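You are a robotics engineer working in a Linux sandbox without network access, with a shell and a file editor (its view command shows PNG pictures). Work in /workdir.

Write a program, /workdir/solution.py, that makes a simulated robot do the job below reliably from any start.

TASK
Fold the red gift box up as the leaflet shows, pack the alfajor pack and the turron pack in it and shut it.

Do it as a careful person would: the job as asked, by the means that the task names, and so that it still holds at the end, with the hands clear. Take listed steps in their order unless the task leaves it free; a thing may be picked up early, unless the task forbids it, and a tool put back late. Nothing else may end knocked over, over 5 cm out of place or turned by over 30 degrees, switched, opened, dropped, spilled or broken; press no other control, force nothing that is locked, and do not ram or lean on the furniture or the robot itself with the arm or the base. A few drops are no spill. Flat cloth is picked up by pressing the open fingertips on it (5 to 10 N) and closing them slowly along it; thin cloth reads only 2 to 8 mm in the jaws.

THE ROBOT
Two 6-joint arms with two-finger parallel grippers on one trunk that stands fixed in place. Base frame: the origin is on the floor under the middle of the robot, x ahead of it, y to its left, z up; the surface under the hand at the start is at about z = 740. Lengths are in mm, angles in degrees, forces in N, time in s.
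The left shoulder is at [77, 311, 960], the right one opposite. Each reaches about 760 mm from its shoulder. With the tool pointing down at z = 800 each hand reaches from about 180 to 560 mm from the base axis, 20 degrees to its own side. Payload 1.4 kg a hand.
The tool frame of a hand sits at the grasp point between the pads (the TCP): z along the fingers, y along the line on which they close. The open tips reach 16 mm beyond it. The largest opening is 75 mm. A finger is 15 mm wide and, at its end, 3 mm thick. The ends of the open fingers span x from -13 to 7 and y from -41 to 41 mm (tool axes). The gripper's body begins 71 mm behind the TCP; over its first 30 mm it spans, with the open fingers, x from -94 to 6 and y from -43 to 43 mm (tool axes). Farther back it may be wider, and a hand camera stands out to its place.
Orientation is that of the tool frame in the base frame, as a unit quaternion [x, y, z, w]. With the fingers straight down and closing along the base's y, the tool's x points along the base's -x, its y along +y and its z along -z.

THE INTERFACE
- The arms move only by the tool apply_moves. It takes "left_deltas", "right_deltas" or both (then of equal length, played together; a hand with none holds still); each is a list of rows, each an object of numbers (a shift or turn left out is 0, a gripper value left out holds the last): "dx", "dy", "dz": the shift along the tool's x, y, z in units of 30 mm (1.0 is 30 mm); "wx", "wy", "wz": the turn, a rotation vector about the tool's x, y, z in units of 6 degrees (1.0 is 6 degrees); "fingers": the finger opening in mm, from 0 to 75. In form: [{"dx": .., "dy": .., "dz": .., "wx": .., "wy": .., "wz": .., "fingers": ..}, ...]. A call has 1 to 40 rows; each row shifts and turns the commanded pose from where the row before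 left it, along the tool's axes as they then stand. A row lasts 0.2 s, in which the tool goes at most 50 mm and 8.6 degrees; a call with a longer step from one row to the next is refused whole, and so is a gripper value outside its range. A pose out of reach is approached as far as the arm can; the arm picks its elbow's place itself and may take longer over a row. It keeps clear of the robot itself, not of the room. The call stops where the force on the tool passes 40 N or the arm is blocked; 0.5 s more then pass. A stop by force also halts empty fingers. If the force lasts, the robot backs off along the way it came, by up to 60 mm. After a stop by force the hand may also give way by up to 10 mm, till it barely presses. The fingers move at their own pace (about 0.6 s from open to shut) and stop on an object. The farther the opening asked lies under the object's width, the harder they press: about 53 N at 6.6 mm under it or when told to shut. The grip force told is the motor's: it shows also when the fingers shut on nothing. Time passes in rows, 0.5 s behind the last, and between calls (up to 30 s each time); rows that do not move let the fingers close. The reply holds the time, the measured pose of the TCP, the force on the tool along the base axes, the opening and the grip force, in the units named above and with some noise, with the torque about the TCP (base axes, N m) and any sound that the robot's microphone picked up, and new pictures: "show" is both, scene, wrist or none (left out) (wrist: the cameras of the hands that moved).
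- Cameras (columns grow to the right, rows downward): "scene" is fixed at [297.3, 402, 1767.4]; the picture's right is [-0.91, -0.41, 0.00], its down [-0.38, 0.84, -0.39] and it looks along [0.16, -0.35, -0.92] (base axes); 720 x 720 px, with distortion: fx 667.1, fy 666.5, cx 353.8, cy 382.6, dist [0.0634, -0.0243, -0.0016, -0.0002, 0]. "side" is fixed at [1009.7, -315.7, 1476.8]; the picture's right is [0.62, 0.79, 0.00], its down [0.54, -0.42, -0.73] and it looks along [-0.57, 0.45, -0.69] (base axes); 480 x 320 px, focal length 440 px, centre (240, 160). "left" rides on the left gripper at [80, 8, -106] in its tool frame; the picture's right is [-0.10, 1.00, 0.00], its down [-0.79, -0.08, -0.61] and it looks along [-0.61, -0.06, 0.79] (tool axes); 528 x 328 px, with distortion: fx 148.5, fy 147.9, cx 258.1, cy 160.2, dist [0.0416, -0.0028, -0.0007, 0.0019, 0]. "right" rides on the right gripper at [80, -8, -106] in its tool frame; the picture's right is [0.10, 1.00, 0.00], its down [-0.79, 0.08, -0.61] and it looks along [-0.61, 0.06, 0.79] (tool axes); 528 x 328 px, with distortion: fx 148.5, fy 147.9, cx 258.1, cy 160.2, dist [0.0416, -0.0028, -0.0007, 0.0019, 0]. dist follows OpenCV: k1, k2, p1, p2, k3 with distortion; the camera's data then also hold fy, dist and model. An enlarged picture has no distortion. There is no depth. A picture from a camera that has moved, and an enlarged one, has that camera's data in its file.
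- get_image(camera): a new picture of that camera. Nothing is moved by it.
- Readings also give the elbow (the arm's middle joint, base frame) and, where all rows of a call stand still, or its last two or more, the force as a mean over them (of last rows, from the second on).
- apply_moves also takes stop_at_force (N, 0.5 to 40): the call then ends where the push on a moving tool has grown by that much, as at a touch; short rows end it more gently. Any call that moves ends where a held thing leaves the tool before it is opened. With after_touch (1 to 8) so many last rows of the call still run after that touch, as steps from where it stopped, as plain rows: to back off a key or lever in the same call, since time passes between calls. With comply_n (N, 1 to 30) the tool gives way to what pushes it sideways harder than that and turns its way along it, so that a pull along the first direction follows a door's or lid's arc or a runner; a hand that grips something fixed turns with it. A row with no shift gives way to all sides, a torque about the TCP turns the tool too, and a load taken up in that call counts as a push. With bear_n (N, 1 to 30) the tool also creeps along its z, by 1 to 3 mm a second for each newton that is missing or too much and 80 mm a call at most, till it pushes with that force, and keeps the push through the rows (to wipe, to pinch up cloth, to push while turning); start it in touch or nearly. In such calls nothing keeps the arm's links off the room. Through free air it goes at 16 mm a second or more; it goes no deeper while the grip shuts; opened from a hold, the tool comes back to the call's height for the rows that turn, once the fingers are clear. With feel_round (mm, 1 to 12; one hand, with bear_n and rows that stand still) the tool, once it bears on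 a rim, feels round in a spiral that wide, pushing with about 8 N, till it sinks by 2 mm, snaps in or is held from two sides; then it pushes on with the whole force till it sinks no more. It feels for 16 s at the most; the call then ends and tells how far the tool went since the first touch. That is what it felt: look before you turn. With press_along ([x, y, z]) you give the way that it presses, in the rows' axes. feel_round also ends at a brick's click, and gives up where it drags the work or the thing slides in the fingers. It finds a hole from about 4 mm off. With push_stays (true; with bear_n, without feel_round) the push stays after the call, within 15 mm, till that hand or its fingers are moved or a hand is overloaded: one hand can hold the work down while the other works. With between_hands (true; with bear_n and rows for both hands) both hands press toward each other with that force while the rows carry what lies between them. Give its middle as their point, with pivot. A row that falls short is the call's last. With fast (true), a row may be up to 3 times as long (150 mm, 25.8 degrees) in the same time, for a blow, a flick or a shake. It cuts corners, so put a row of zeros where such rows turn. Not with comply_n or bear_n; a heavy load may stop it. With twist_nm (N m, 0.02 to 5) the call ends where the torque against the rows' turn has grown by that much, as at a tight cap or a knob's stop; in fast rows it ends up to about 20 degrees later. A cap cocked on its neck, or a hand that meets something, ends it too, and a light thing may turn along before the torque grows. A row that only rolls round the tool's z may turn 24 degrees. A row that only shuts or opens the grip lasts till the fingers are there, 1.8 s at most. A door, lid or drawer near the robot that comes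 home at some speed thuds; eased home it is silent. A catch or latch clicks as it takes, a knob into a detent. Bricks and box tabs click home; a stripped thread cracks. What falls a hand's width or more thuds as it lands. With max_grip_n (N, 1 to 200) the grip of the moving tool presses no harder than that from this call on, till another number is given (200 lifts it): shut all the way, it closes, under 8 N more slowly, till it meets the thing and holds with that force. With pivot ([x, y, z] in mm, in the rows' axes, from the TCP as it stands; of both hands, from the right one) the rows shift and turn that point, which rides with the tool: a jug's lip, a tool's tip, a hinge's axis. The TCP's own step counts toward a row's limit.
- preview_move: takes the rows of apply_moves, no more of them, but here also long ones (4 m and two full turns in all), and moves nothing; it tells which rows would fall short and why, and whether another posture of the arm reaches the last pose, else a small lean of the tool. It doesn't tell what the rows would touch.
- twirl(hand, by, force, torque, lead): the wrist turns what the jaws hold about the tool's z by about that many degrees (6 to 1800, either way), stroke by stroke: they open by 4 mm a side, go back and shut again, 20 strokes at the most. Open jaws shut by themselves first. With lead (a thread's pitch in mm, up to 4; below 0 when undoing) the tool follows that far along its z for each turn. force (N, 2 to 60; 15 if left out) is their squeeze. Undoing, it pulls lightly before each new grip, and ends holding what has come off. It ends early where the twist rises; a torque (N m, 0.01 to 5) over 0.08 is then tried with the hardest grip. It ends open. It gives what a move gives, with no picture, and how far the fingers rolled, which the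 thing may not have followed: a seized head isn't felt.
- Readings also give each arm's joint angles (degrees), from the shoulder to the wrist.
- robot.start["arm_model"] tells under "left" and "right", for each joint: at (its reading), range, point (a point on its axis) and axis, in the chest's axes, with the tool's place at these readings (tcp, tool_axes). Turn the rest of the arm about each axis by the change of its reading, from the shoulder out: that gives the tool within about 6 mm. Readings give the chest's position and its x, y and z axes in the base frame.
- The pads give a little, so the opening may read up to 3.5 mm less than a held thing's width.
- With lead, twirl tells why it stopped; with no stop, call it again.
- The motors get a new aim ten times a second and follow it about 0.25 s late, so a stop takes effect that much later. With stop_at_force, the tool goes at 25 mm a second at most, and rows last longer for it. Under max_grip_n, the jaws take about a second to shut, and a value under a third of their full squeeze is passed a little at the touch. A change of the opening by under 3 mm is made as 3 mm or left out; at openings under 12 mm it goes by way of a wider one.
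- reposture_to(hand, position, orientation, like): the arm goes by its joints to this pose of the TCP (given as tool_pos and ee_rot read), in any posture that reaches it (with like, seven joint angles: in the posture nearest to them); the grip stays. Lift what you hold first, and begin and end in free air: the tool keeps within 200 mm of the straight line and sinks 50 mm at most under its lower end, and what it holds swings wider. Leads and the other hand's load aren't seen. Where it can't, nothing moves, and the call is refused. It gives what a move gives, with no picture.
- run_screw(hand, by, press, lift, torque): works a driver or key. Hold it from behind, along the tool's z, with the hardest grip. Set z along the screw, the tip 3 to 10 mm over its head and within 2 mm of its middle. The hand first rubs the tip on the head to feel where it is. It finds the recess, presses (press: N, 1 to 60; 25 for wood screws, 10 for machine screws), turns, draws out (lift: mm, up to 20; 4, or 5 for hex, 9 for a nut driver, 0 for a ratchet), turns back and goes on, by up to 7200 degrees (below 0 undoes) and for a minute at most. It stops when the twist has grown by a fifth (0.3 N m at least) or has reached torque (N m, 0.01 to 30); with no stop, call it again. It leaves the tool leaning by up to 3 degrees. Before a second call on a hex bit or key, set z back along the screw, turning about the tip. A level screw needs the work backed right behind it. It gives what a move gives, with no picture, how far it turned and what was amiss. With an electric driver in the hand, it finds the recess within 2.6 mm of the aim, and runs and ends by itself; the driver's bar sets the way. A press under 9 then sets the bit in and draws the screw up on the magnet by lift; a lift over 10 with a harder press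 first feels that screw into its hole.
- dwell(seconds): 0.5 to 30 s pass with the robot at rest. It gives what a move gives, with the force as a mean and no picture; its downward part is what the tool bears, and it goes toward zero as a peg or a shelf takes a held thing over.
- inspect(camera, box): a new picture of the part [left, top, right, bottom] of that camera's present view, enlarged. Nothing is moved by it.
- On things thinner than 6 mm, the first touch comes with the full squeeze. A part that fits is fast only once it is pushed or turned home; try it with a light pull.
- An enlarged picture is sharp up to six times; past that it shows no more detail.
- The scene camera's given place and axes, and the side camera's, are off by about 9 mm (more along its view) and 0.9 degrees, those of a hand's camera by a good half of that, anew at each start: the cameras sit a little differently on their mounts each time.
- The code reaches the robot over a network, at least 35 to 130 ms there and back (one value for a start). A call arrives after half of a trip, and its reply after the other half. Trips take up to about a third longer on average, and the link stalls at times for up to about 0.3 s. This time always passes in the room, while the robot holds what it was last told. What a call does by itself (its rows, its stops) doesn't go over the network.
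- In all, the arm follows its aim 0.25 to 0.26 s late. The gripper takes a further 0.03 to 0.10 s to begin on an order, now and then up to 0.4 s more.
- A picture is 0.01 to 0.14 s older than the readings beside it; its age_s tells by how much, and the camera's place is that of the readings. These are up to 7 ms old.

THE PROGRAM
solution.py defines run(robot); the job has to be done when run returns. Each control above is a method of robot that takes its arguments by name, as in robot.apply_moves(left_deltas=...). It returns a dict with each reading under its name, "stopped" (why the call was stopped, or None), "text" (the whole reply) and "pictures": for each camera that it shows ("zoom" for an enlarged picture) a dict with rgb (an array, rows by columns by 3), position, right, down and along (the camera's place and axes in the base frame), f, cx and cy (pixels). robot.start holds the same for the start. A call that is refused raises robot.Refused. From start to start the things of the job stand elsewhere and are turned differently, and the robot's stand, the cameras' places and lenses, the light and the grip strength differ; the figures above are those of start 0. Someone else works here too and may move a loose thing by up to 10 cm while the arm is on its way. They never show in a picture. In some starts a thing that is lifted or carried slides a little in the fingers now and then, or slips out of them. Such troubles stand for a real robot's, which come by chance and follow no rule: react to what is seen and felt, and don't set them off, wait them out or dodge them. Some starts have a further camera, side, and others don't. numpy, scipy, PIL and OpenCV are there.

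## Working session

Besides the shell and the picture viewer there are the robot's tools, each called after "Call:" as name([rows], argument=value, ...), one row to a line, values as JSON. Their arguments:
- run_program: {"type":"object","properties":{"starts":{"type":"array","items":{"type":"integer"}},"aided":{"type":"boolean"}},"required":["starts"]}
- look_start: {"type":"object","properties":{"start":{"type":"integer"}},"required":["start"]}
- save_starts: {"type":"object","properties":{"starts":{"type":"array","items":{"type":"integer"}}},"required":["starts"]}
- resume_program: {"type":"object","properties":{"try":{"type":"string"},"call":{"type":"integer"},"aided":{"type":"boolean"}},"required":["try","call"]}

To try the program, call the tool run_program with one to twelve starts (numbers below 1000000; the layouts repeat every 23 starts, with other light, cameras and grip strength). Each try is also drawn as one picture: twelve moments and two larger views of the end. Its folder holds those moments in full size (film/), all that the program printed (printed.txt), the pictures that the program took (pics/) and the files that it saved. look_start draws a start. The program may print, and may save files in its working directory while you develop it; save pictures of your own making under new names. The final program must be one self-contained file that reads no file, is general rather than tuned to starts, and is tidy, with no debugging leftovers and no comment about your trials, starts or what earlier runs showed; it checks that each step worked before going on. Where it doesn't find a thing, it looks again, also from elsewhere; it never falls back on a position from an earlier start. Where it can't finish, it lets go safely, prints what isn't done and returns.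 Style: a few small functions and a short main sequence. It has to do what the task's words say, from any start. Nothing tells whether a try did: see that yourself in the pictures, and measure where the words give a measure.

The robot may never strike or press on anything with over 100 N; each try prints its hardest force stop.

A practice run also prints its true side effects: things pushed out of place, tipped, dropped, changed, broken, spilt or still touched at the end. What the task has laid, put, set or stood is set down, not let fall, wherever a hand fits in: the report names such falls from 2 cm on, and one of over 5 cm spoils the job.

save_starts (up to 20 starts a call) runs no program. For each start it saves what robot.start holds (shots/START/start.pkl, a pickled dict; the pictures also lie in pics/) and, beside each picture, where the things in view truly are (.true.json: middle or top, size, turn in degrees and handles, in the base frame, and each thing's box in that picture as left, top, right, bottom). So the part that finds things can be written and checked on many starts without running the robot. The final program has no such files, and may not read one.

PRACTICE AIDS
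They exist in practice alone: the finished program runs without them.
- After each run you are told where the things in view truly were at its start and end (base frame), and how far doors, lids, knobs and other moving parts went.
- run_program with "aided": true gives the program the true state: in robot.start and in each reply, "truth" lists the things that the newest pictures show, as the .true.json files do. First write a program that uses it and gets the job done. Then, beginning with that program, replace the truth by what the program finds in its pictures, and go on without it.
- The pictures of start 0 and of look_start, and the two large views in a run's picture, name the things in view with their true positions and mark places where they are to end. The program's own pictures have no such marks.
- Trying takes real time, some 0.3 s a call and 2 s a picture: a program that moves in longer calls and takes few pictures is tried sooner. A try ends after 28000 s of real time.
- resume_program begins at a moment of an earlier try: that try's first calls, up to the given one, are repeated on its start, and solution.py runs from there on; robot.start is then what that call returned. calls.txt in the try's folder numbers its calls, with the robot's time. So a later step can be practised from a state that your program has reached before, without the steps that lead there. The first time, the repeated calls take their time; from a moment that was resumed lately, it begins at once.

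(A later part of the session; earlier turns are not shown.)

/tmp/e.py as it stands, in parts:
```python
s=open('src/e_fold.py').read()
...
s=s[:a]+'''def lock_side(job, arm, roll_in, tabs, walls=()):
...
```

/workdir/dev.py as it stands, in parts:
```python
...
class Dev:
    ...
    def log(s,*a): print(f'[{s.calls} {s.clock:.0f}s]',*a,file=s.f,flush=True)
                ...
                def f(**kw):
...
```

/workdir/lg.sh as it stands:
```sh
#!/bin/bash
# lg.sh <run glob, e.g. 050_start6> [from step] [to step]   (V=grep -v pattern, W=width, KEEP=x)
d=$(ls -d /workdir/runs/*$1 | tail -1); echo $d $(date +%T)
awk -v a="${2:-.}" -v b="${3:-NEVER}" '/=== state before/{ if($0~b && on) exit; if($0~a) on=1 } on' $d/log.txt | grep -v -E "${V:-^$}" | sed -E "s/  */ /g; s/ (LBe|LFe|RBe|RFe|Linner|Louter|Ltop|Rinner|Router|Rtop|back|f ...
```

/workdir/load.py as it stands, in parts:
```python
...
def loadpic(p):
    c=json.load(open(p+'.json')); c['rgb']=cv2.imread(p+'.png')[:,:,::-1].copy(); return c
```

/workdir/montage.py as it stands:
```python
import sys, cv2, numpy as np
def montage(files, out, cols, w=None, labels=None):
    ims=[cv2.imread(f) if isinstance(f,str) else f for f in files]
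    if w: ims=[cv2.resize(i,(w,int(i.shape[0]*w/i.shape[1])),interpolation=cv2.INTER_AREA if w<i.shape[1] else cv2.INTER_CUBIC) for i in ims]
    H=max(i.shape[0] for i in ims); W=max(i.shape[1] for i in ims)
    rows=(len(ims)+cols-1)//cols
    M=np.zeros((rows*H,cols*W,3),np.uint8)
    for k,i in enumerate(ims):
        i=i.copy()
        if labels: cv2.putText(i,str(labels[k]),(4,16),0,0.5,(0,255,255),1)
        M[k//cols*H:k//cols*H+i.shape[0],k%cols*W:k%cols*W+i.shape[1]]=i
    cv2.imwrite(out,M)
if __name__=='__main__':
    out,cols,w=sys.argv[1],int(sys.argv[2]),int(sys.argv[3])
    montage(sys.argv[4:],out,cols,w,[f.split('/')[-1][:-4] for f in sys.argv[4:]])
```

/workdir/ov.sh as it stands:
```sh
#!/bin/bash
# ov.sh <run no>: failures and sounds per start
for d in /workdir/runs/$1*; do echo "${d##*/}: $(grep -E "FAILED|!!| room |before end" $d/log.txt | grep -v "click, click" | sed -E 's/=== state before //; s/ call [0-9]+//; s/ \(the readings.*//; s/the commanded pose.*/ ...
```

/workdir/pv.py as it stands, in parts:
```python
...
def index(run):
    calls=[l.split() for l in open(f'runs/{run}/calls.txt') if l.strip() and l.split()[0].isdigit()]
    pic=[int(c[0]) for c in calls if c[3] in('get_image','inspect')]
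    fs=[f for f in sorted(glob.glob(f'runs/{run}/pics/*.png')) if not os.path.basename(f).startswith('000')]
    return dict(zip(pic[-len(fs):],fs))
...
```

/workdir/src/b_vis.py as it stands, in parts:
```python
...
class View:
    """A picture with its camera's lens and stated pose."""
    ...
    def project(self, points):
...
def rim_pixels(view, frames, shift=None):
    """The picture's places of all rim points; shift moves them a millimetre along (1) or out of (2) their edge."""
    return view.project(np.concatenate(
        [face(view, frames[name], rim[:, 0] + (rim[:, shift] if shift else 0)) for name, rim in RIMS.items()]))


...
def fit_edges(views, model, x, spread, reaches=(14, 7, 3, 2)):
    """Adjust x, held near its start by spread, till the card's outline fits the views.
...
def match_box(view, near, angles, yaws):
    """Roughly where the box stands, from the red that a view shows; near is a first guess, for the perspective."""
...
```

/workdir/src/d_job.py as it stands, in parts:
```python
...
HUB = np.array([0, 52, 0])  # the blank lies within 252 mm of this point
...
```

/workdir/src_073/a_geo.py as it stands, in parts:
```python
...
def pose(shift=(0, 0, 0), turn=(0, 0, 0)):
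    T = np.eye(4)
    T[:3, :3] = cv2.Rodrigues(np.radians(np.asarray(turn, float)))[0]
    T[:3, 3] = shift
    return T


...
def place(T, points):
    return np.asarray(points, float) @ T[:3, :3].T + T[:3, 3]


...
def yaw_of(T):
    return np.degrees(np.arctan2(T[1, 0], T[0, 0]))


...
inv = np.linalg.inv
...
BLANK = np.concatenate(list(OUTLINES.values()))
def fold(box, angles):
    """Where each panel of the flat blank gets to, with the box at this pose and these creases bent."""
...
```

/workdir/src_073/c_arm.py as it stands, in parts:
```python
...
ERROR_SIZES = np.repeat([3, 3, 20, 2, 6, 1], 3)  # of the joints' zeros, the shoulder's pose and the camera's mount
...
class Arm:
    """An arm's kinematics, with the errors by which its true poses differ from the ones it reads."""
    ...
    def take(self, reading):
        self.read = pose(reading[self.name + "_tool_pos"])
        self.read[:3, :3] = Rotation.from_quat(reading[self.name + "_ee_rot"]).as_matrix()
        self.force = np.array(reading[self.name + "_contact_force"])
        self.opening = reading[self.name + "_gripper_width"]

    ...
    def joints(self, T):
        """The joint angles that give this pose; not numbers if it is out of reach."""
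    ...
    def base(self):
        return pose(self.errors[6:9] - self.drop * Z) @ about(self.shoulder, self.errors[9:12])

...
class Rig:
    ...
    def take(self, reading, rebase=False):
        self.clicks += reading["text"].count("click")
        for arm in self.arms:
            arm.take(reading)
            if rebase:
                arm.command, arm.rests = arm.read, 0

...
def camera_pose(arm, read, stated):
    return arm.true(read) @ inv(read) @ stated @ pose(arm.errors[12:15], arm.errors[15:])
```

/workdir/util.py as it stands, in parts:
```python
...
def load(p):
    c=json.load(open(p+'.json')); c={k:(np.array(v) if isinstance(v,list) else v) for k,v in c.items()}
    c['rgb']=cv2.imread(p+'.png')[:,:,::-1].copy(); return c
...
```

```bash
cd /workdir; ./ov.sh 074; ./lg.sh 074_start207 pack_alfajor pack_turron; ./lg.sh 074_start207 shut_lid
```

```text
074_start196: [3 2s] box [452. 176.] 68 room 280.0 712.0 -137.38422863120277;[214 393s] !! stopped in row 2 (right hand): the held thing left the tool; ;[247 458s] room 24.8 1 [0. 0.];[264 488s] room 27.8 0 [0. 0.];[343 650s] end;
074_start197: [3 2s] box [388. 48.] -48 room 188.0 672.0 -193.1178666929425;[266 486s] room 24.9 1 [0. 0.];[283 513s] room 27.5 0 [0. 0.];[353 656s] end;
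074_start198: [3 2s] box [448. 148.] -116 room 240.0 676.0 -140.5;[267 475s] !! stopped in row 13 (right hand): the held thing left the tool; ;[295 535s] !! stopped in row 1 (left hand): the held thing left the tool; ;[302 547s] room 24.8 1 [0. 0.];[319 574s] room 40.5 0 [0. 0.];[398 739s] end;
074_start199: [3 2s] box [416. 200.] -56 room 240.0 696.0 29.497038289038898;[94 126s] !! stopped in row 4 (left hand): the force on the tool passed its limit at 40 N;[252 464s] room 26.8 1 [0. 0.];[269 491s] room 38.6 0 [0. 0.];[339 631s] end;
074_start200: [3 2s] box [500. 104.] -60 room 304.0 784.0 -155.50454594648065;[243 439s] !! stopped in row 1 (right hand): the held thing left the tool; ;[275 504s] room 25.9 1 [0. 0.];[292 532s] room 57.1 0 [0. 0.];[371 694s] end;
074_start201: [3 2s] box [336. 160.] -24 room 172.0 628.0 -129.9149479905422;[67 92s] FAILED learn_arms the right hand's camera does not agree with the arm;[137 191s] FAILED learn_arms the right hand's camera does not agree with the arm;[207 285s] FAILED learn_arms the right hand's camera does not agree with the arm;[463 747s] room 23.8 1 [0. 0.];[480 774s] room 31.8 0 [0. 0.];[559 930s] end;
074_start202: [3 2s] box [456. 132.] -84 room 284.0 740.0 -124.05019312246971;[67 95s] FAILED learn_arms the right hand's camera does not agree with the arm;[331 567s] !! stopped in row 18 (right hand): the held thing left the tool; ;[366 637s] room 25.8 1 [0. 0.];[383 666s] room 42.6 0 [0. 0.];[462 827s] end;
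074_start203: [3 2s] box [412. 196.] -60 room 220.0 672.0 -130.0884371761491;[254 479s] room 24.8 1 [0. 0.];[271 507s] room 42.5 0 [0. 0.];[341 652s] end;
074_start204: [3 2s] box [460. 128.] -120 room 300.0 792.0 -183.16332423580712;[302 549s] room 25.7 1 [0. 0.];[319 578s] room 57.1 0 [0. 0.];[398 742s] end;
074_start205: [3 2s] box [576. 224.] 64 room 332.0 788.0 -62.47549511147703;[246 466s] room 27.9 1 [0. 0.];[263 494s] room 33.9 0 [0. 0.];[342 657s] end;
074_start206: [3 2s] box [400. 84.] -52 room 184.0 652.0 -165.58025649718718;[247 453s] room 25.9 1 [0. 0.];[264 480s] room 41.5 0 [0. 0.];[343 639s] end;
074_start207: [3 2s] box [472. 92.] 8 room 224.0 748.0 -117.1469195252507;[201 390s] !! stopped in row 2 (right hand): the held thing left the tool; ;[206 396s] !! stopped in row 2 (right hand): the held thing left the tool; ;[235 460s] room 25.8 1 [0. 0.];[252 490s] room 41.9 0 [0. 0.];[331 655s] end;
/workdir/runs/074_start207 07:56:59
[231 455s] === state before pack_alfajor call 231
[232 455s] truth ([437.0, 68.0, 741.0], -85.0, 0) Linner=99 Ltop=80
[232 455s] scene fit [442.1 66.7] -84.7 [154, 154, 153] {'lid': 2}
[233 455s] truth ([437.0, 68.0, 741.0], -85.0, 0) Linner=99 Ltop=80
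[233 455s] truth alfajor pack [490.0, -194.0, 758.0] 90.0 0
[233 455s] truth turron pack [400.0, -194.0, 758.0] 90.0 0
[233 455s] scene label alfajor 0.81 [491.5 -196. 768. ] 90
[234 460s] R tip [490.7 -207.9 821.7] off [-0.8 0.1 3.2] F [0.3 0. 0.2] w 71.9 g 0
[235 460s] truth ([437.0, 68.0, 741.0], -85.0, 0) Linner=99
[235 460s] close label alfajor 0.84 [490. -190. 768.] 90 [0. 0.]
[235 460s] room 25.8 1 [0. 0.]
[236 463s] R tip [490.9 -190.2 753.1] off [0.9 1.8 -0.4] F [-0.2 0.7 -0.6] w 71.9 g 0
[237 466s] R tip [490.7 -190.6 752.8] off [0.7 1.4 -1. ] F [1.1 -1.7 1.3] w 47.9 g 16
[238 467s] R tip [489.2 -190.6 791.6] off [-0.8 1.4 -1.9] F [0. -0.1 -1.2] w 47.9 g 16
[239 467s] truth ([437.0, 68.0, 741.0], -85.0, 0) Linner=99
[239 467s] scene fit [442.1 66.7] -84.7 [150, 145, 149] {'lid': 2}
[240 474s] R tip [429.5 97.8 832.3] off [-2.8 0.8 -1.2] F [0.7 1.2 -0.9] w 47.9 g 17
[241 474s] truth ([437.0, 68.0, 741.0], -85.0, 0) Linner=99 Ltop=80
[241 474s] scene fit [435.2 64. ] -85.1 [126, 199, 187] {'lid': -1}
[242 474s] truth ([437.0, 68.0, 741.0], -85.0, 0) Linner=99 Ltop=80
[242 474s] hand fit [428.8 61.4] -85.4 41 {'lid': -1}
[243 476s] R tip [429.5 93.3 818.9] off [-2.9 0.5 -2.6] F [-0.9 -0.9 -1.7] w 47.9 g 16
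[244 478s] R tip [440.5 95.8 751.7] off [3.2 2.6 4.2] F [0. -0.4 2.2] w 47.9 g 18
[245 482s] R tip [388.1 -108.8 847.9] off [-2.4 3.4 -0.6] F [1.2 1.1 0.8] w 54.8 g 0
[246 484s] R tip [230.9 -478.9 960.2] off [0.4 3.9 0.2] F [-0.1 0.6 -0.3] w 54.8 g 0
[247 484s] truth ([441.0, 70.0, 741.0], -85.0, 0) Linner=99 Ltop=80
[247 484s] scene fit [447.9 65.7] -84.0 [183, 183, 131] {'lid': 2}
[248 484s] truth ([441.0, 70.0, 741.0], -85.0, 0) Linner=99 Ltop=80
[248 484s] packed 171 [4.9 6.1 7.6]
/workdir/runs/074_start207 07:56:59
[313 616s] === state before shut_lid call 313
[314 620s] L tip [537.8 75.3 826.8] off [1. 0.2 0.8] F [-2. -0.8 0. ] w 0.0 g 36
[315 622s] L tip [502.3 74.1 775.2] off [1.5 0.2 -0.8] F [3. 0.8 -0.8] w 0.0 g 36
[316 624s] R tip [439.5 -116.6 851.2] off [-1.6 1.4 1.2] F [0.2 0.2 1.3] w 74.6 g 0
[317 624s] truth ([438.0, 73.0, 741.0], -88.0, 0) Linner=99 Lwing=87 Ltop=81 lid=34 Rwing=87
[318 624s] truth ([438.0, 73.0, 741.0], -88.0, 0) Linner=99 Lwing=87 Ltop=81 lid=34 Rwing=87
[318 624s] side look [437.1 72.4] -88.3 331 {'lid': 35, 'flap': 118}
[319 627s] R tip [419. 81.5 944. ] off [-3.4 -0.5 0.1] F [1.9 1.9 1.2] w 74.6 g 0
[320 630s] R tip [433.9 80.9 867.8] off [-3. -1.6 -0.2] F [-1.3 0. 2.3] w 43.2 g 1
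[321 634s] R tip [414.9 84.3 833.7] off [7.7 2.8 10.5] F [0.6 -0.9 2.3] w 39.6 g 1
[322 639s] R tip [387.2 83.1 814. ] off [6.1 2.3 8.1] F [-2.8 -5.9 18.7] w 74.6 g 0
[323 640s] L tip [544.5 75.6 843.5] off [1. -0. -2.5] F [1.2 0.3 -0.3] w 0.0 g 36
[325 647s] R tip [384.7 80.2 867.5] off [-1.1 -1.2 -1.6] F [-1. -0.5 -0.3] w 74.9 g 0
[326 649s] L tip [230.6 480.5 961.1] off [0.1 -2.3 1.1] F [0.1 0.1 0.3] w 0.0 g 36
[327 649s] truth ([434.0, 73.0, 741.0], -87.0, 0) Linner=98 Lwing=89 Ltop=81 lid=82 Rwing=89 flap=96
[327 649s] scene fit [435.1 71.7] -88.6 [124, 124, 129] {}
[328 652s] R tip [436.6 -120.4 849.7] off [-3.1 -2.2 -0.3] F [-1.2 -0.5 0.1] w 74.9 g 0
[329 652s] truth ([434.0, 73.0, 741.0], -87.0, 0) Lwing=89 lid=82 Rwing=89 flap=96
[330 652s] truth ([434.0, 73.0, 741.0], -87.0, 0) Lwing=89 lid=82 Rwing=89 flap=96
[330 652s] side look [435.1 70. ] -87.7 314 {'lid': 90, 'flap': 92}
[331 655s] R tip [233.2 -482.6 955.3] off [2.7 0.2 -4.7] F [-0.1 -0.2 0.5] w 74.9 g 0
[331 655s] === state before end call 331
```

```bash
cd /workdir && grep -h "calibrated" runs/074_start201/log.txt runs/074_start202/log.txt | sed -E 's/  +/ /g' | cut -c1-220; grep -h "calibrated" runs/07[234]*/log.txt | sed -E 's/.*calibrated (\w+).*\] \[([0-9]+,.*)\]/\1 \2/' | awk '{gsub(",",""); m=999; k=0; for(i=2;i<=NF;i++) if($i<m){m=$i;k=i-1}; print m, $1, "view" k}' | sort -n | head -30 | tr '\n' ';'
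cat > t79.py <<'EOF'
import re,glob,numpy as np
np.set_printoptions(precision=1,suppress=True,linewidth=200)
for d in sorted(glob.glob('runs/07[234]*')):
    L=open(d+'/log.txt').read()
    if 'before fold_flap' not in L: continue
    out=[]
    for a,b in (('pack_alfajor','pack_turron'),('pack_turron','fold_flap')):
        S=L[L.index('before '+a):L.index('before '+b)]
        fits=[(m[1],np.array([float(m[2]),float(m[3]),float(m[4])]),m[5]) for m in re.finditer(r'(scene|hand) fit \[ *([\d.]+) +([-\d.]+) *\] ([-\d.]+) (\[.*?\]|\d+)',S)]
        i=max(k for k,f in enumerate(fits) if f[0]=='hand')
        out.append(f'{fits[i-1][1]-fits[i-2][1]} {fits[i][1]-fits[i-2][1]} {fits[i][2]} after {fits[-1][1]-fits[i-2][1]}')
    print(d[5:],' | '.join(out))
EOF
echo; python3 t79.py
```

```text
[19 18s] calibrated left [-1.1 0.1 1.8 1. 0.1 1.3 8.7 33. 0.4 0.3 -0.7 -0.5 1.7 -3.4 5.2 -1.2 -0.1 0.1] [188, 189, 207, 199, 198, 190, 200]
[35 41s] calibrated right [ 0.1 15.5 -9.9 0.3 0.2 5. -11.7 3. 77.3 0.4 -1.4 0.1 4.2 -3.2 1.9 0.3 -0.8 -0.2] [118, 117, 246, 81, 41, 155, 196]
[51 66s] calibrated right [-1. -0.6 1.5 3.5 0.5 3.4 -4.4 34.1 -1.3 -0.8 -0.4 -0.5 3.2 0.4 -4.9 -0.1 -0.2 0.2] [219, 198, 229, 3, 202, 175, 30]
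[67 92s] calibrated right [ -1.2 6.1 -4.4 5. 1.5 3.1 -14.8 27.7 6.6 1. -0.5 -0.5 0.4 3.3 -9.5 -0.4 0.2 0.5] [48, 76, 150, 1, 203, 182, 159]
[89 122s] calibrated left [-1. 0.4 1.6 1.2 0. 1.6 8.3 31.8 -1. 0.2 -0.8 -0.4 2. -3.4 3.7 -1.3 -0.1 0. ] [176, 160, 201, 152, 189, 201, 192]
[105 144s] calibrated right [ -1.4 5.4 -5.4 5.2 1. 2.6 -22.4 29.9 12.4 -0.2 -0.4 -0.6 -2.5 -0.9 -4.7 -0.6 -0.1 0.5] [229, 187, 249, 193, 30, 128, 124]
[121 167s] calibrated right [ -1. 5.6 -4.5 2.1 0.8 3.5 -15.3 21.7 46.7 -1.6 0.7 -0.4 3.8 -9. 3.9 -0.7 -0.3 -0. ] [224, 172, 244, 206, 6, 187, 80]
[137 191s] calibrated right [-0.7 0.3 0.3 4.3 0.6 3.9 -2.6 30.9 -4.5 -0.5 -0.4 -0.3 3.5 2.3 -6.7 -0.2 -0.3 -0. ] [227, 192, 242, 1, 205, 189, 126]
[159 219s] calibrated left [-1.1 0.7 1.7 1. 0. 1.4 8.8 32.8 0.2 0.1 -0.9 -0.5 1.2 -3.5 3.4 -1.3 -0. 0.1] [180, 148, 210, 176, 207, 219, 195]
[175 241s] calibrated right [ -1. -0.8 0.1 5.2 0.5 3.5 -4.5 35. -11.1 -0.9 -0.4 -0.4 2. 1.9 -7. -0.2 -0.1 0.2] [230, 200, 206, 1, 206, 176, 36]
[191 263s] calibrated right [ -1. 5. -4. 5.1 0.7 3.2 -16. 28.8 3. 0.4 -1.5 -0.5 -1.9 0.5 -6.9 -0.4 -0.1 0.5] [223, 163, 254, 232, 45, 132, 142]
[207 285s] calibrated right [ -1.6 7. -6.2 4.6 1.2 2.3 -26.9 30.4 21.7 -0.2 -0.5 -0.7 -3.4 -0.4 -5.1 -0.7 -0.1 0.6] [237, 150, 252, 153, 21, 92, 113]
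[229 311s] calibrated left [-1.1 0.5 1.5 1.2 0.1 1.4 8.8 32.6 -0.4 0.3 -0.9 -0.5 1.6 -3.8 4. -1.3 -0.1 0.1] [170, 153, 203, 180, 203, 214, 197]
[245 332s] calibrated right [ -0.9 10. -6.9 0.7 0.8 3.7 -19.2 14.6 69.3 -1.3 0.3 -0.4 2.9 -9.4 5.1 -0.6 -0.2 0.2] [226, 123, 228, 147, 7, 175, 132]
[261 354s] calibrated right [-0.5 3.4 -1.3 4.2 0.8 4. -3.2 27.4 2.1 0.6 -1.2 -0.2 2.1 1.6 -6.5 0. -0.4 0.1] [150, 143, 249, 222, 179, 180, 122]
[19 20s] calibrated left [-0.9 0. 0.9 1.6 -1. 2.9 14.7 28. -2.5 0.3 -0.6 -0.4 5.3 1.1 3.9 -0.3 0. 0.1] [180, 235, 230, 224, 227, 206, 198]
[35 44s] calibrated right [-0.2 3.7 -1.7 4. 1.4 -0.1 8.5 27.5 2.7 0.6 -1.5 -0.1 -5.5 3.5 -3.1 -0.1 0.3 0.4] [142, 172, 254, 8, 223, 197, 115]
[51 69s] calibrated right [-0.2 2.9 -2.9 4.1 1.6 -0.3 6.9 24.5 14.8 -0.6 0.3 -0.1 -4.5 -2. 1. -0.7 0. 0.4] [189, 207, 251, 233, 36, 209, 28]
[67 95s] calibrated right [ 0.4 9. -4. 2. 1.3 0.4 6.2 19.5 33.2 0.5 -2.4 0.2 -3.5 -4.1 -1.9 -1. -0.3 0.1] [134, 181, 199, 219, 84, 95, 47]
[89 125s] calibrated left [-1. -0. 1.3 1.2 -0.9 2.6 15.9 28.9 0.5 0.5 -0.5 -0.5 5. 0.1 4.4 -0.4 0.1 0.1] [165, 216, 243, 212, 218, 213, 189]
[105 148s] calibrated right [ 0.1 1.6 -1.2 4.9 1.5 0.4 13.6 27.6 -2.7 -0.1 -0.9 0. -4.7 0.2 -2.7 -0.5 0.2 0.1] [179, 199, 259, 228, 243, 154, 25]
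[121 173s] calibrated right [-0.3 2.5 -2.2 5. 1.5 -0.4 7.1 30.9 -0.5 -0.2 -0.9 -0.1 -5.9 -0.1 -3.4 -0.7 0.2 0.5] [185, 220, 249, 232, 221, 128, 142]
1 right view4;1 right view4;1 right view4;3 right view4;6 right view5;7 right view5;8 right view4;21 right view5;25 right view7;28 right view7;30 right view5;41 right view5;45 right view5;47 right view7;86 right view1;99 right view1;103 right view1;115 right view1;120 right view7;121 left view1;122 right view1;122 right view7;128 right view6;130 right view1;130 right view2;132 left view1;134 right view1;135 right view2;137 right view1;139 right view1;
072_start121 [ 0.5  0.  -0.1] [ 1.8  0.3 -0.3] 73 after [ 2.9  1.3 -0.2] | [-0.4  0.6 -0.1] [ 1.9  2.8 -0.1] 92 after [1.7 0.2 0.6]
072_start122 [ 0.4 -0.4  0. ] [ 1.4  0.2 -1.3] 50 after [ 4.5  1.3 -1.4] | [0.5 0.2 0.1] [-0.5  0.3  0.3] 50 after [ 0.5 -0.2  0.3]
072_start124 [-2.5  0.1 -0.4] [-1.3  3.8 -2.2] 51 after [ 2.3  2.1 -1.7] | [-0.2  0.7 -0.1] [1.9 2.9 0.3] 66 after [ 0.  -0.3  0.3]
072_start125 [-0.3 -0.4  0. ] [ 1.7  0.3 -1.6] 59 after [-0.7  1.4 -0.7] | [0.  0.1 0. ] [ 0.9 -0.5  0.1] 56 after [3.4 0.6 0.8]
072_start134 [0.3 0.2 0.1] [ 0.3  3.3 -1.8] 68 after [ 0.6  1.2 -0.9] | [-0.5  0.9  0. ] [1.8 0.  0.3] 100 after [1.4 0.  0.5]
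072_start140 [ 0.5 -0.1  0.2] [ 2.3  5.7 -0.9] 57 after [-1.3  2.3 -1. ] | [-0.2  0.3 -0.2] [4.1 4.8 1.2] 60 after [1.6 0.4 0.6]
072_start141 [4.2 0.6 0.3] [ 6.8 -1.5  0.6] 67 after [8.5 2.5 0. ] | [-0.5  0.8 -0.1] [1.7 0.4 0.7] 40 after [ 2.2 -0.9  1.4]
072_start142 [-2.1 -0.2  0.5] [-2.4  2.6 -0.3] 104 after [-0.3  0.1  0.1] | [-2.   1.   0.3] [-1.9  2.9  0.5] 121 after [4.2 0.3 1.1]
072_start143 [-1.   0.4  1.8] [-0.8  3.5  1.1] 73 after [4.9 1.7 0.8] | [-0.3  0.7 -0.3] [1.4 2.  0.1] 91 after [ 5.  -0.2  1.7]
072_start158 [-0.1  0.   0.1] [-0.4  3.2 -0.3] 45 after [-0.9  1.8 -0.6] | [-0.2  0.7  0. ] [0.2 2.5 0.1] 44 after [4.8 0.4 0.9]
073_start185 [ 0.1 -1.3 -0.1] [ 1.   2.4 -1.6] 45 after [ 7.2  3.  -1.3] | [-0.1  0.1 -0.1] [1.2 0.7 0.5] 30 after [6.1 0.4 1.9]
073_start186 [-2.   0.2  0.3] [-0.6  3.2 -0.8] 114 after [-2.9  4.2 -2. ] | [ 0.2  0.4 -0.1] [1.9 1.9 0.8] 89 after [4.9 0.6 1. ]
073_start187 [ 0.4 -1.9  0.1] [ 1.4  0.  -1.4] 49 after [ 2.3  0.4 -0.6] | [-0.1 -0.1  0. ] [ 1.8 -0.2  1. ] 55 after [0.6 0.1 0.3]
073_start188 [0.  0.1 0.3] [ 1.   0.5 -0.2] 39 after [0.7 0.2 0. ] | [0.2 0.3 0.2] [2.8 0.9 0.1] 57 after [0.8 0.2 0.2]
073_start189 [ 5.2 -0.9  0.3] [ 4.3  1.  -1.3] 54 after [ 3.7  1.2 -1.1] | [0.6 0.3 0.1] [ 3.4  0.4 -0.1] 75 after [-0.1 -0.1  0.1]
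073_start190 [ 0.4 -3.   0.3] [ 2.1 -4.3  0.6] 69 after [0.8 0.2 0. ] | [-0.6  1.  -0.1] [ 1.5 -0.6  0.4] 93 after [ 2.8 -0.2  0.6]
073_start191 [-1.6  1.5 -0.3] [-0.2  0.8 -0.1] 69 after [3.9 0.9 0. ] | [-1.   1.4 -0.4] [-1.4  3.6 -0.4] 84 after [ 4.  -0.1  1.5]
073_start192 [-1.3 -3.   0.6] [-4.5 -0.3 -0.7] 73 after [-1.3  2.8 -1. ] | [-1.3 -0.2  0.3] [-2.5 -2.1  0.7] 101 after [0.2 0.  0. ]
073_start193 [-0.2  0.1  0. ] [ 0.9  2.8 -1.1] 38 after [ 0.6  1.9 -1.4] | [0.  0.2 0. ] [-0.1  2.8 -0.2] 47 after [0.4 0.  0.1]
073_start194 [-1.5 -0.2 -0.2] [ 0.2 -2.6 -0.1] 70 after [3.  0.3 0.2] | [-5.5  0.5 -0.7] [-4.1  1.5 -0.9] 63 after [ 3.1  0.5 -0.5]
073_start195 [ 0.5 -0.3  0.4] [ 2.3  1.7 -0.9] 68 after [-1.   2.  -1.2] | [-0.1  0.1 -0.1] [2.8 0.  1.1] 99 after [1.3 0.  0.6]
074_start196 [ 1.2 -1.6  0.3] [ 4.4 -5.5  1. ] 48 after [ 4.6  1.6 -0.2] | [1.8 0.4 0.7] [ 3.6 -1.7  1.2] 49 after [1.9 0.  0.6]
074_start197 [-0.3  0.   0.1] [ 0.8  1.  -1.7] 76 after [ 1.4  2.6 -1.5] | [-0.1  0.   0. ] [ 0.6 -0.8  0.9] 76 after [0.4 0.  0.2]
074_start198 [-4.5 -1.9  0.2] [-1.4  3.6  0. ] 72 after [ 4.2  2.2 -1.4] | [-4.4 -1.3  0. ] [-3.3  0.8  0.2] 58 after [0.9 0.1 0.1]
074_start199 [-0.8 -0.4  0.1] [-0.5  2.2 -1.1] 51 after [ 0.8  1.2 -1. ] | [-0.7  0.   0. ] [-0.2  0.5  1.2] 51 after [1.5 0.3 0.5]
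074_start200 [ 1.  -0.2  0.1] [-0.8  2.4 -0.9] 81 after [ 0.   0.5 -0.2] | [-0.2  0.4 -0.2] [-0.6  0.7 -0.1] 109 after [3.2 0.1 0.7]
074_start201 [-0.8 -0.5  0.3] [-0.1  1.4 -0.5] 53 after [ 3.4  3.2 -1.6] | [-0.3  0.2 -0.1] [0.6 0.4 0. ] 49 after [0.4 0.1 0.1]
074_start202 [-2.2 -1.4  0.5] [-3.8  0.2  0.6] 67 after [ 2.9 -0.1  0.2] | [-1.7  2.7 -0.7] [-1.9  4.7 -0.5] 103 after [3.4 0.  0.1]
074_start203 [-0.3  0.   0. ] [ 1.8  4.2 -1. ] 99 after [ 4.   1.3 -0.9] | [-0.1  0.2  0. ] [ 3.1  3.5 -0.1] 111 after [0.4 0.3 0.1]
074_start204 [-0.5 -3.   0.4] [ 1.4 -4.1  0.6] 70 after [ 4.2  1.3 -0.1] | [-1.5 -0.1  0.1] [-1.8 -1.3  0.4] 55 after [ 1.8 -0.8  0.3]
074_start205 [ 0.8 -0.9  0.1] [ 0.6  2.1 -1.7] 69 after [ 2.5  3.  -1.6] | [0.8 0.2 0.2] [ 1.7 -0.3  1.4] 67 after [ 2.6 -0.2  1.3]
074_start206 [-0.9 -0.3  0.1] [-0.4  1.1 -1. ] 78 after [ 0.7  1.4 -0.6] | [-1.1 -0.2  0.1] [ 0.9 -0.5  0.7] 103 after [ 2.4 -0.1  1.1]
074_start207 [-6.9 -2.7 -0.4] [-13.3  -5.3  -0.7] 41 after [ 5.8 -1.   0.7] | [0. 0. 0.] [-2.2  2.5 -0.8] 85 after [5.  0.4 1.8]
```

```bash
cd /workdir && export OMP_NUM_THREADS=1 && cat load.py; nproc; cat > t80.py <<'EOF'
exec(open('load.py').read())
import re,os
def stated(c):
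    T=pose(c['position']); T[:3,:3]=Rotation.from_matrix(np.c_[c['right'],c['down'],c['along']]).as_matrix(); return T
st0=pickle.load(open('shots/0/start.pkl','rb')); MOUNT={}
for n,s in(('left',1),('right',-1)):
    a=Arm(n,s); a.take(st0); MOUNT[n]=inv(a.read)@stated(st0['pictures'][n])
C=[]
for d in sorted(glob.glob('runs/05[68]*')+glob.glob('runs/07[234]*')):
    L=open(d+'/log.txt').read()
    calls=[l.split() for l in open(d+'/calls.txt')]
    gi=[int(c[0]) for c in calls if c[-1] in('get_image','inspect')]
    pics=sorted(p for p in glob.glob(d+'/pics/*.json') if not p.split('/')[-1].startswith('000') and 'true' not in p)
    if len(gi)!=len(pics) or not os.path.exists(d+'/state_learn_arms.pkl'): print(d,len(gi),len(pics)); continue
    pic=dict(zip(gi,pics)); box=pickle.load(open(d+'/state_learn_arms.pkl','rb'))['job']['box']
    for m in re.finditer(r'\[(\d+) .*calibrated (\w+) \[(.*?)\] \[(.*?)\]',L):
        ps=[pic[k] for k in gi if k<int(m[1]) and m[2] in pic[k].split('/')[-1]][-7:]
        shots=[]
        for p in ps:
            S=stated(loadpic(p[:-5])); shots.append((p[:-5],S@inv(MOUNT[m[2]]),S))
        C.append(dict(run=d[5:],call=int(m[1]),arm=m[2],box=box,shots=shots,errors=np.array(m[3].split(),float),points=eval(m[4])))
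pickle.dump(C,open('calibcases.pkl','wb')); print(len(C))
EOF
python3 t80.py
```

```text
import glob,pickle,json,time
_src=''.join(open(f).read() for f in sorted(glob.glob('/workdir/src/*.py')))
class _Dev:
    def log(s,*a): print(*a)
    def __getattr__(s,n): return lambda *a,**k: None
dev=_Dev()
exec(_src)
np.set_printoptions(precision=1,suppress=True,linewidth=220)
from montage import montage
def loadpic(p):
    c=json.load(open(p+'.json')); c['rgb']=cv2.imread(p+'.png')[:,:,::-1].copy(); return c
1
130
```

```bash
cd /workdir && export OMP_NUM_THREADS=1 && cat > t81.py <<'EOF'
exec(open('load.py').read())
import sys
C=pickle.load(open('calibcases.pkl','rb'))
def setup(c,shift=(0,0,0)):
    arm=Arm(c['arm'],1 if c['arm']=='left' else -1); shots=[(View(loadpic(p)),r,S) for p,r,S in c['shots']]
    box=pose(shift)@c['box']; frames=fold(box,{})
    def model(errors):
        arm.errors=errors
        for view,read,stated in shots: view.pose=camera_pose(arm,read,stated)
        return frames
    return arm,shots,box,model
def old(arm,shots,box,model):
    return fit_edges([s[0] for s in shots],model,np.zeros(18),ERROR_SIZES,(28,20,12,6,3,2))
def rough(arm,shots,box,model):
    model(np.zeros(18))
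    seen=[place(match_box(v,box,{},yaw_of(box)+np.arange(-9,10,3)),BLANK[::6]) for v,_,_ in shots]
    pix=[s[0].project(p) for s,p in zip(shots,seen)]
    ok=[(p>0).all(1)&(p<s[0].red.shape[::-1]).all(1) for s,p in zip(shots,pix)]
    true=place(box,BLANK[::6])
    def miss(e):
        model(e)
        return np.r_[np.concatenate([(s[0].project(true)-p)[k].ravel() for s,p,k in zip(shots,pix,ok)])/8,e/ERROR_SIZES]
    return least_squares(miss,np.zeros(18),x_scale=ERROR_SIZES,loss='soft_l1',max_nfev=15).x
def shifted(arm,shots,box,model):
    model(np.zeros(18)); e=np.zeros(18)
    e[6:9]=np.median([place(box,HUB)-place(match_box(v,box,{},yaw_of(box)+np.arange(-9,10,3)),HUB) for v,_,_ in shots],0)
    return e
def new(init,reaches):
    def f(arm,shots,box,model):
        e=init(arm,shots,box,model)
        return fit_edges([s[0] for s in shots],model,e,ERROR_SIZES,reaches)
    return f
M={'shift':new(shifted,(28,20,12,6,3,2)),'rough':new(rough,(16,10,6,3,2))}
if __name__=='__main__':
  for c in [c for c in C if min(c['points'])<130 and c['run'][:3]=='074' or min(c['points'])<100]:
    print(c['run'],c['call'],c['arm'],'old',c['points'])
    for k,f in M.items():
        t=time.time(); e,p=f(*setup(c)); print('     ',k,e[:12],p,round(time.time()-t,1),flush=True)
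EOF
timeout 560 python3 t81.py
```

```text
072_start140 35 right old (99, 171, 260, 251, 237, 183, 216)
      shift [-1.1  2.8 -1.4 -1.1  0.7  2.1 15.8 10.9  5.3 -0.3 -1.4 -0.5] [99, 171, 259, 251, 237, 183, 216] 6.2
      rough [-1.1  2.9 -1.5 -1.2  0.7  2.1 15.5 10.8  6.1 -0.3 -1.4 -0.5] [99, 170, 260, 251, 237, 183, 216] 6.0
074_start201 35 right old (118, 117, 246, 81, 41, 155, 196)
      shift [  0.1  15.2  -9.8   0.4   0.2   5.  -11.4   3.2  76.5   0.3  -1.3   0.1] [117, 117, 246, 82, 40, 155, 197] 8.6
      rough [  0.1  15.4 -10.4   1.4   0.2   5.2 -12.1   3.8  67.3   0.8  -1.8   0.1] [114, 109, 247, 81, 45, 154, 196] 8.2
074_start201 51 right old (219, 198, 229, 3, 202, 175, 30)
      shift [-1.  -0.6  1.5  3.6  0.5  3.5 -4.3 34.1 -1.6 -0.8 -0.4 -0.5] [219, 198, 231, 3, 202, 175, 30] 8.9
      rough [-1.  -0.4  1.3  3.7  0.5  3.5 -4.5 33.9 -2.7 -0.7 -0.5 -0.4] [218, 200, 226, 3, 202, 177, 29] 8.7
074_start201 67 right old (48, 76, 150, 1, 203, 182, 159)
      shift [ -1.1   5.7  -4.3   5.2   1.4   3.3 -12.8  27.1   6.    0.9  -0.4  -0.5] [36, 70, 146, 1, 201, 185, 184] 9.0
      rough [ -1.2   7.9  -5.3   5.1   1.4   3.  -15.3  26.    2.4   1.9  -1.   -0.5] [126, 93, 138, 1, 202, 165, 122] 8.4
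074_start201 105 right old (229, 187, 249, 193, 30, 128, 124)
      shift [ -1.4   5.5  -5.4   5.2   1.    2.6 -22.4  29.7  12.6  -0.1  -0.5  -0.6] [229, 186, 250, 194, 32, 128, 124] 9.0
      rough [ -1.4   5.6  -5.5   5.4   1.    2.6 -22.7  30.1  11.2  -0.   -0.6  -0.6] [229, 184, 250, 190, 32, 128, 124] 9.1
074_start201 121 right old (224, 172, 244, 206, 6, 187, 80)
      shift [ -1.    5.6  -4.5   2.1   0.9   3.5 -15.3  21.7  46.8  -1.6   0.7  -0.4] [224, 174, 241, 206, 7, 187, 86] 9.5
      rough [-0.9 -1.   1.2  4.   0.6  3.7 -2.5 34.8 -2.9 -1.1  0.  -0.4] [237, 206, 245, 1, 210, 188, 27] 9.0
074_start201 137 right old (227, 192, 242, 1, 205, 189, 126)
      shift [-0.7  0.3  0.3  4.3  0.7  3.9 -2.7 30.9 -4.6 -0.5 -0.4 -0.3] [227, 191, 244, 1, 205, 189, 126] 7.6
      rough [-0.6  0.5  0.3  4.2  0.6  4.  -2.8 30.7 -4.5 -0.4 -0.5 -0.3] [225, 191, 241, 1, 206, 187, 126] 7.2
074_start201 175 right old (230, 200, 206, 1, 206, 176, 36)
      shift [ -1.   -0.8   0.1   5.2   0.5   3.4  -4.5  35.1 -11.4  -0.9  -0.4  -0.4] [230, 199, 206, 1, 205, 176, 35] 9.4
      rough [ -1.   -0.5  -0.1   5.3   0.5   3.5  -4.8  34.9 -12.1  -0.8  -0.5  -0.4] [229, 196, 208, 1, 206, 177, 34] 9.2
074_start201 191 right old (223, 163, 254, 232, 45, 132, 142)
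      shift [ -1.    5.2  -4.    5.    0.7   3.3 -16.   28.6   3.2   0.5  -1.6  -0.5] [222, 162, 253, 232, 47, 136, 144] 8.6
      rough [ -1.    5.1  -4.2   5.3   0.7   3.4 -15.8  28.8   0.7   0.6  -1.6  -0.4] [223, 161, 252, 232, 49, 128, 142] 8.4
074_start201 207 right old (237, 150, 252, 153, 21, 92, 113)
      shift [ -1.6   7.   -6.2   4.6   1.1   2.3 -26.8  30.3  21.2  -0.1  -0.5  -0.7] [236, 148, 252, 155, 21, 92, 112] 9.6
      rough [ -1.6   7.5  -6.6   5.    1.2   2.5 -27.9  31.3  17.5   0.2  -0.9  -0.7] [237, 155, 251, 145, 21, 82, 117] 8.4
074_start201 245 right old (226, 123, 228, 147, 7, 175, 132)
      shift [-0.7 -0.3  0.4  4.5  0.4  3.8 -2.1 32.9 -6.1 -1.  -0.6 -0.3] [238, 198, 236, 0, 211, 188, 31] 9.7
      rough [-0.7 -0.   0.2  4.8  0.5  3.9 -2.2 32.9 -7.9 -0.8 -0.7 -0.3] [239, 193, 237, 0, 211, 187, 31] 8.7
074_start201 261 right old (150, 143, 249, 222, 179, 180, 122)
      shift [-0.5  3.5 -1.4  4.2  0.8  4.  -3.5 27.3  2.   0.7 -1.2 -0.2] [147, 143, 250, 224, 182, 180, 128] 8.4
      rough [-0.5  4.1 -1.6  4.3  0.8  4.1 -4.5 27.3  0.2  1.1 -1.6 -0.2] [148, 141, 243, 223, 193, 179, 145] 8.4
074_start202 35 right old (142, 172, 254, 8, 223, 197, 115)
      shift [-0.2  3.6 -1.6  4.   1.4 -0.2  8.6 27.6  2.4  0.5 -1.5 -0.1] [144, 173, 255, 7, 223, 198, 122] 9.1
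      rough [-0.1  3.8 -1.6  3.9  1.4 -0.2  8.6 27.1  3.1  0.6 -1.5 -0.1] [142, 173, 255, 7, 220, 198, 119] 8.5
074_start202 51 right old (189, 207, 251, 233, 36, 209, 28)
      shift [-0.2  2.9 -2.9  4.1  1.6 -0.3  6.9 24.5 14.8 -0.6  0.3 -0.1] [189, 204, 251, 232, 36, 209, 28] 8.6
      rough [-0.2  2.9 -2.9  4.2  1.6 -0.3  6.9 24.5 14.  -0.5  0.3 -0.1] [190, 206, 252, 232, 36, 209, 27] 8.2
074_start202 67 right old (134, 181, 199, 219, 84, 95, 47)
      shift [ 0.5  9.2 -3.9  1.9  1.3  0.5  6.2 19.2 34.1  0.5 -2.5  0.2] [135, 187, 200, 217, 86, 89, 47] 9.1
      rough [ 0.4  9.3 -4.1  2.1  1.3  0.3  5.4 20.3 32.5  0.7 -2.6  0.1] [136, 200, 199, 217, 78, 94, 47] 7.5
074_start202 105 right old (179, 199, 259, 228, 243, 154, 25)
      shift [ 0.1  1.7 -1.1  4.9  1.5  0.1 13.8 27.3 -2.8 -0.  -0.9  0. ] [179, 197, 259, 227, 243, 156, 25] 7.1
      rough [ 0.1  1.7 -1.2  5.   1.5  0.1 13.9 27.2 -3.7  0.1 -1.   0. ] [177, 199, 260, 231, 242, 158, 24] 7.8
074_start202 121 right old (185, 220, 249, 232, 221, 128, 142)
      shift [-0.3  2.5 -2.2  5.   1.5 -0.4  7.3 30.7 -0.8 -0.2 -0.9 -0.1] [185, 220, 249, 232, 218, 132, 145] 7.7
      rough [-0.3  2.4 -2.2  5.1  1.5 -0.4  7.2 30.8 -1.  -0.2 -0.9 -0.1] [186, 220, 249, 232, 219, 132, 145] 7.8
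074_start205 35 right old (86, 142, 235, 160, 261, 186, 212)
      shift [-0.6  1.3 -0.4  2.2  1.9 -4.4 -0.9 14.2 -3.1 -0.5 -1.1 -0.3] [86, 141, 235, 162, 262, 186, 212] 8.5
      rough [-0.6  1.3 -0.3  2.3  1.9 -4.5 -0.6 14.2 -3.6 -0.5 -1.1 -0.3] [86, 141, 230, 165, 261, 186, 214] 7.3
```

```bash
cd /workdir && export OMP_NUM_THREADS=1 && cat > t82.py <<'EOF'
exec(open('t81.py').read().split("if __name__")[0])
def solo(c,e):
    arm,shots,box,model=setup(c); frames=model(e); out=[]
    for v,read,S in shots:
        P=v.pose.copy()
        def m(x):
            v.pose=P@pose(x[:3],x[3:]); return frames
        x,(n,)=fit_edges([v],m,np.zeros(6),np.array([30,30,30,6,6,6]),(20,12,6,3,2)); m(x)
        T=v.pose@inv(pose(e[12:15],e[15:]))@inv(inv(read)@S)
        q=arm.joints(read); dq=arm.joints(inv(arm.base())@T)-q
        print('   q',q.round(),'n',n,'res',x,'dq',dq)
if __name__=='__main__':
  for run,call,ref in(('074_start201',137,137),('074_start201',191,137),('074_start202',121,121),('074_start202',35,121)):
    c=next(c for c in C if c['run']==run and c['call']==call); e=next(c for c in C if c['run']==run and c['call']==ref)['errors']
    print(run,call,e); solo(c,e)
EOF
python3 t82.py; sed -n 20,36p runs/074_start201/calls.txt; awk '/^\[(12[0-9]|13[0-7]) /' runs/074_start201/log.txt | grep tip | cut -c1-150
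```

```text
074_start201 137 [-0.7  0.3  0.3  4.3  0.6  3.9 -2.6 30.9 -4.5 -0.5 -0.4 -0.3  3.5  2.3 -6.7 -0.2 -0.3 -0. ]
   q [52. 54. 54. 67. -1. -6.] n 231 res [-2.8 -0.3  0.1 -0.2  0.4  0.1] dq [-1.   0.3  0.4  4.1  0.3  3.4]
   q [ 32.  58.  55.  80. -36. -43.] n 208 res [-2.4 -1.3  1.  -0.4  0.3 -0.5] dq [-0.8  0.2  0.8  3.6  0.4  3.4]
   q [ 35.  64.  36.  65. -36. -90.] n 246 res [ 0.3 -0.3  0.7  0.1 -0.1  0. ] dq [-0.6  0.1  0.8  3.9  0.7  4.1]
   q [ 49.  36.  92.  18.  -4. -48.] n 65 res [ 16.3   2.5 -62.6  -3.7  -7.1  -3.4] dq [ -4.  -16.3  19.8  -6.7   0.8   3.4]
   q [62. 41. 81. 30. 16. 29.] n 207 res [-2.2  0.4  0.4  0.   0.3  0.1] dq [-1.   0.1  0.6  4.   0.2  3.5]
   q [69. 61. 40. 80. 23. 96.] n 194 res [ 0.3  0.4 -0.1  0.1  0.   0. ] dq [-0.7  0.4  0.1  4.3  0.5  3.8]
   q [ 47.  60.  48.  74. -16.  38.] n 175 res [-1.8 -1.4 -0.9 -0.1  0.   0. ] dq [-0.8 -0.7  2.1  3.3  0.7  3.9]
074_start201 191 [-0.7  0.3  0.3  4.3  0.6  3.9 -2.6 30.9 -4.5 -0.5 -0.4 -0.3  3.5  2.3 -6.7 -0.2 -0.3 -0. ]
   q [53. 53. 53. 69. -2. -6.] n 232 res [-2.9 -0.7 -0.4 -0.2  0.3  0.1] dq [-1.1  0.1  0.7  4.   0.3  3.5]
   q [ 30.  52.  63.  78. -35. -45.] n 203 res [-2.6 -1.1  1.1 -0.4  0.3 -0.5] dq [-0.8  0.3  0.6  3.6  0.4  3.4]
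   q [ 34.  56.  50.  61. -37. -92.] n 253 res [-3.   0.2  0.6  0.1  0.   0. ] dq [-0.6  1.4 -1.8  5.3  0.7  4. ]
   q [ 49.  36.  87.  23.  -5. -49.] n 240 res [-6.5  1.3  2.1 -0.4 -0.2 -0.1] dq [-1.   1.2 -1.8  5.1  0.3  3.7]
   q [62. 41. 76. 34. 16. 30.] n 206 res [-2.4  0.2  0.8  0.1  0.3  0. ] dq [-1.   0.2  0.5  4.   0.2  3.4]
   q [70. 53. 51. 77. 23. 97.] n 189 res [ 0.3  1.  -0.   0.1  0.   0.1] dq [-0.8  0.3  0.2  4.3  0.5  3.8]
   q [ 47.  58.  48.  76. -16.  37.] n 182 res [-2.2 -1.8 -0.3  0.2 -0.2  0. ] dq [-0.8 -0.5  2.2  3.6  0.6  3.9]
074_start202 121 [-0.3  2.5 -2.2  5.   1.5 -0.4  7.1 30.9 -0.5 -0.2 -0.9 -0.1 -5.9 -0.1 -3.4 -0.7  0.2  0.5]
   q [43. 58. 44. 73. -2. -1.] n 200 res [-3.5 -1.2 -0.3 -0.3  0.5  0.1] dq [-0.7  1.9 -1.   4.2  1.1 -1. ]
   q [ 21.  52.  63.  77. -36. -39.] n 243 res [-1.8 -0.7  0.6 -0.2  0.3 -0.4] dq [-0.3  2.5 -1.9  4.6  1.4 -0.8]
   q [ 25.  57.  49.  59. -36. -86.] n 254 res [ 0.4  0.4 -0.6  0.1 -0.1  0. ] dq [-0.3  2.3 -1.9  4.8  1.6 -0.3]
   q [ 40.  33.  92.  21.  -5. -44.] n 232 res [-1.2 -1.1 -0.7 -0.3 -0.   0.2] dq [-0.6  2.5 -2.2  5.   1.1 -0.5]
   q [53. 39. 79. 34. 16. 35.] n 251 res [-5.5  0.5  0.5  0.3  0.4  0.4] dq [-1.   1.9 -1.2  4.4  0.6 -1.1]
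   q [ 60.  59.  42.  81.  22. 102.] n 208 res [-0.2  5.6  3.3  0.7  0.2  0.4] dq [-1.1  1.3 -0.5  3.6  0.9 -1.2]
   q [ 38.  62.  40.  79. -16.  43.] n 163 res [-3.4 -1.1  1.  -0.3  0.2  0.1] dq [-0.6  0.9  1.1  2.9  1.5 -0.6]
074_start202 35 [-0.3  2.5 -2.2  5.   1.5 -0.4  7.1 30.9 -0.5 -0.2 -0.9 -0.1 -5.9 -0.1 -3.4 -0.7  0.2  0.5]
   q [44. 57. 46. 76. -0.  0.] n 165 res [-3.6 -1.1  0.6 -0.5  0.4  0.1] dq [-0.7  2.  -1.2  4.1  1.1 -1. ]
   q [ 22.  50.  69.  78. -35. -38.] n 228 res [-1.6 -0.7  0.4 -0.1  0.3 -0.5] dq [-0.3  2.4 -1.9  4.6  1.5 -0.9]
   q [ 26.  59.  45.  65. -35. -84.] n 250 res [ 0.4  0.8 -0.3  0.  -0.1 -0. ] dq [-0.3  2.3 -1.9  4.9  1.5 -0.3]
   q [ 42.  40.  81.  28.  -1. -42.] n 225 res [-4.5  1.6 -0.1 -0.7 -0.3 -0.1] dq [-0.6  2.5 -3.1  5.1  1.  -0.6]
   q [54. 48. 66. 44. 18. 36.] n 244 res [-5.   1.2  1.3  0.3  0.4  0.4] dq [-1.   2.  -1.5  4.5  0.6 -1.1]
   q [ 63.  51.  58.  79.  23. 105.] n 205 res [-1.3  4.4  3.6  0.8  0.3  0.5] dq [-1.1  1.1 -0.1  3.2  1.  -1.3]
   q [ 39.  59.  48.  79. -14.  44.] n 152 res [-3.   1.4  0.7 -0.1  0.2  0.3] dq [-0.7  1.9 -1.1  4.3  1.4 -0.7]
20 29.4 s apply_moves
21 29.4 s get_image
22 30.8 s apply_moves
23 30.8 s get_image
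24 32.4 s apply_moves
25 32.4 s get_image
26 33.8 s apply_moves
27 33.8 s get_image
28 35.4 s apply_moves
29 35.5 s get_image
30 36.8 s apply_moves
31 36.9 s get_image
32 38.2 s apply_moves
33 38.3 s get_image
34 41.3 s apply_moves
35 41.3 s get_image
36 54.9 s apply_moves
[120 167s]     R tip [ 228.5 -480.4  956.4] off [-2.   2.4 -3.6] F [-0.1  0.5  0.3] w 74.9 g 0
[122 179s]     R tip [335.1  77.5 845.5] off [-1.   0.2  1.5] F [1.1 1.8 0.3] w 74.9 g 0
[124 180s]     R tip [352.2  -8.5 846.7] off [-1.7 -0.  -0.6] F [-1.2 -0.2 -0.8] w 74.9 g 0
[126 182s]     R tip [475.9  88.9 845.4] off [ 1.  -0.1 -1.1] F [-1.6 -0.7  0.5] w 74.9 g 0
[128 183s]     R tip [414.3  96.1 844.5] off [ 0.2 -1.8 -1.3] F [1.2 0.9 0.4] w 74.9 g 0
[130 185s]     R tip [328.1 161.  844.8] off [ 0.7  0.  -0.8] F [-1.  -0.2  0.8] w 74.9 g 0
[132 186s]     R tip [266.1 166.3 845.6] off [-1.4 -1.   0.6] F [-0.5 -1.6  0.1] w 74.9 g 0
[134 188s]     R tip [306.7  95.3 844. ] off [ 0.9 -0.1 -0.8] F [-1.  -0.5 -0.1] w 74.9 g 0
[136 191s]     R tip [ 234.  -481.9  962.2] off [3.5 0.9 2.2] F [-0.9  0.5  0.6] w 74.9 g 0
```

```bash
cd /workdir && export OMP_NUM_THREADS=1 && cat > t83.py <<'EOF'
exec(open('t81.py').read().split("if __name__")[0])
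ims=[]
for run,call,ref,k in(('074_start201',137,137,3),('074_start201',191,137,3),('074_start202',35,121,3),('074_start201',51,137,6)):
    c=next(c for c in C if c['run']==run and c['call']==call); e=next(c for c in C if c['run']==run and c['call']==ref)['errors']
    arm,shots,box,model=setup(c); v=shots[k][0]; im=v.rgb.astype('uint8')[...,::-1].copy()
    for ee,col in((e,(0,255,0)),(np.zeros(18),(255,0,0))):
        fr=model(ee)
        for p in rim_pixels(v,fr): cv2.circle(im,np.int32(p.clip(-999,999)),0,col,-1)
    ims.append(cv2.resize(im,None,fx=1.4,fy=1.4)); print(json.load(open(c['shots'][k][0]+'.json')).get('age_s'))
cv2.imwrite('/tmp/m.png',np.vstack([np.hstack(ims[:2]),np.hstack(ims[2:])]))
EOF
python3 t83.py
```

```text
0.102
0.1
0.026
0.1
```

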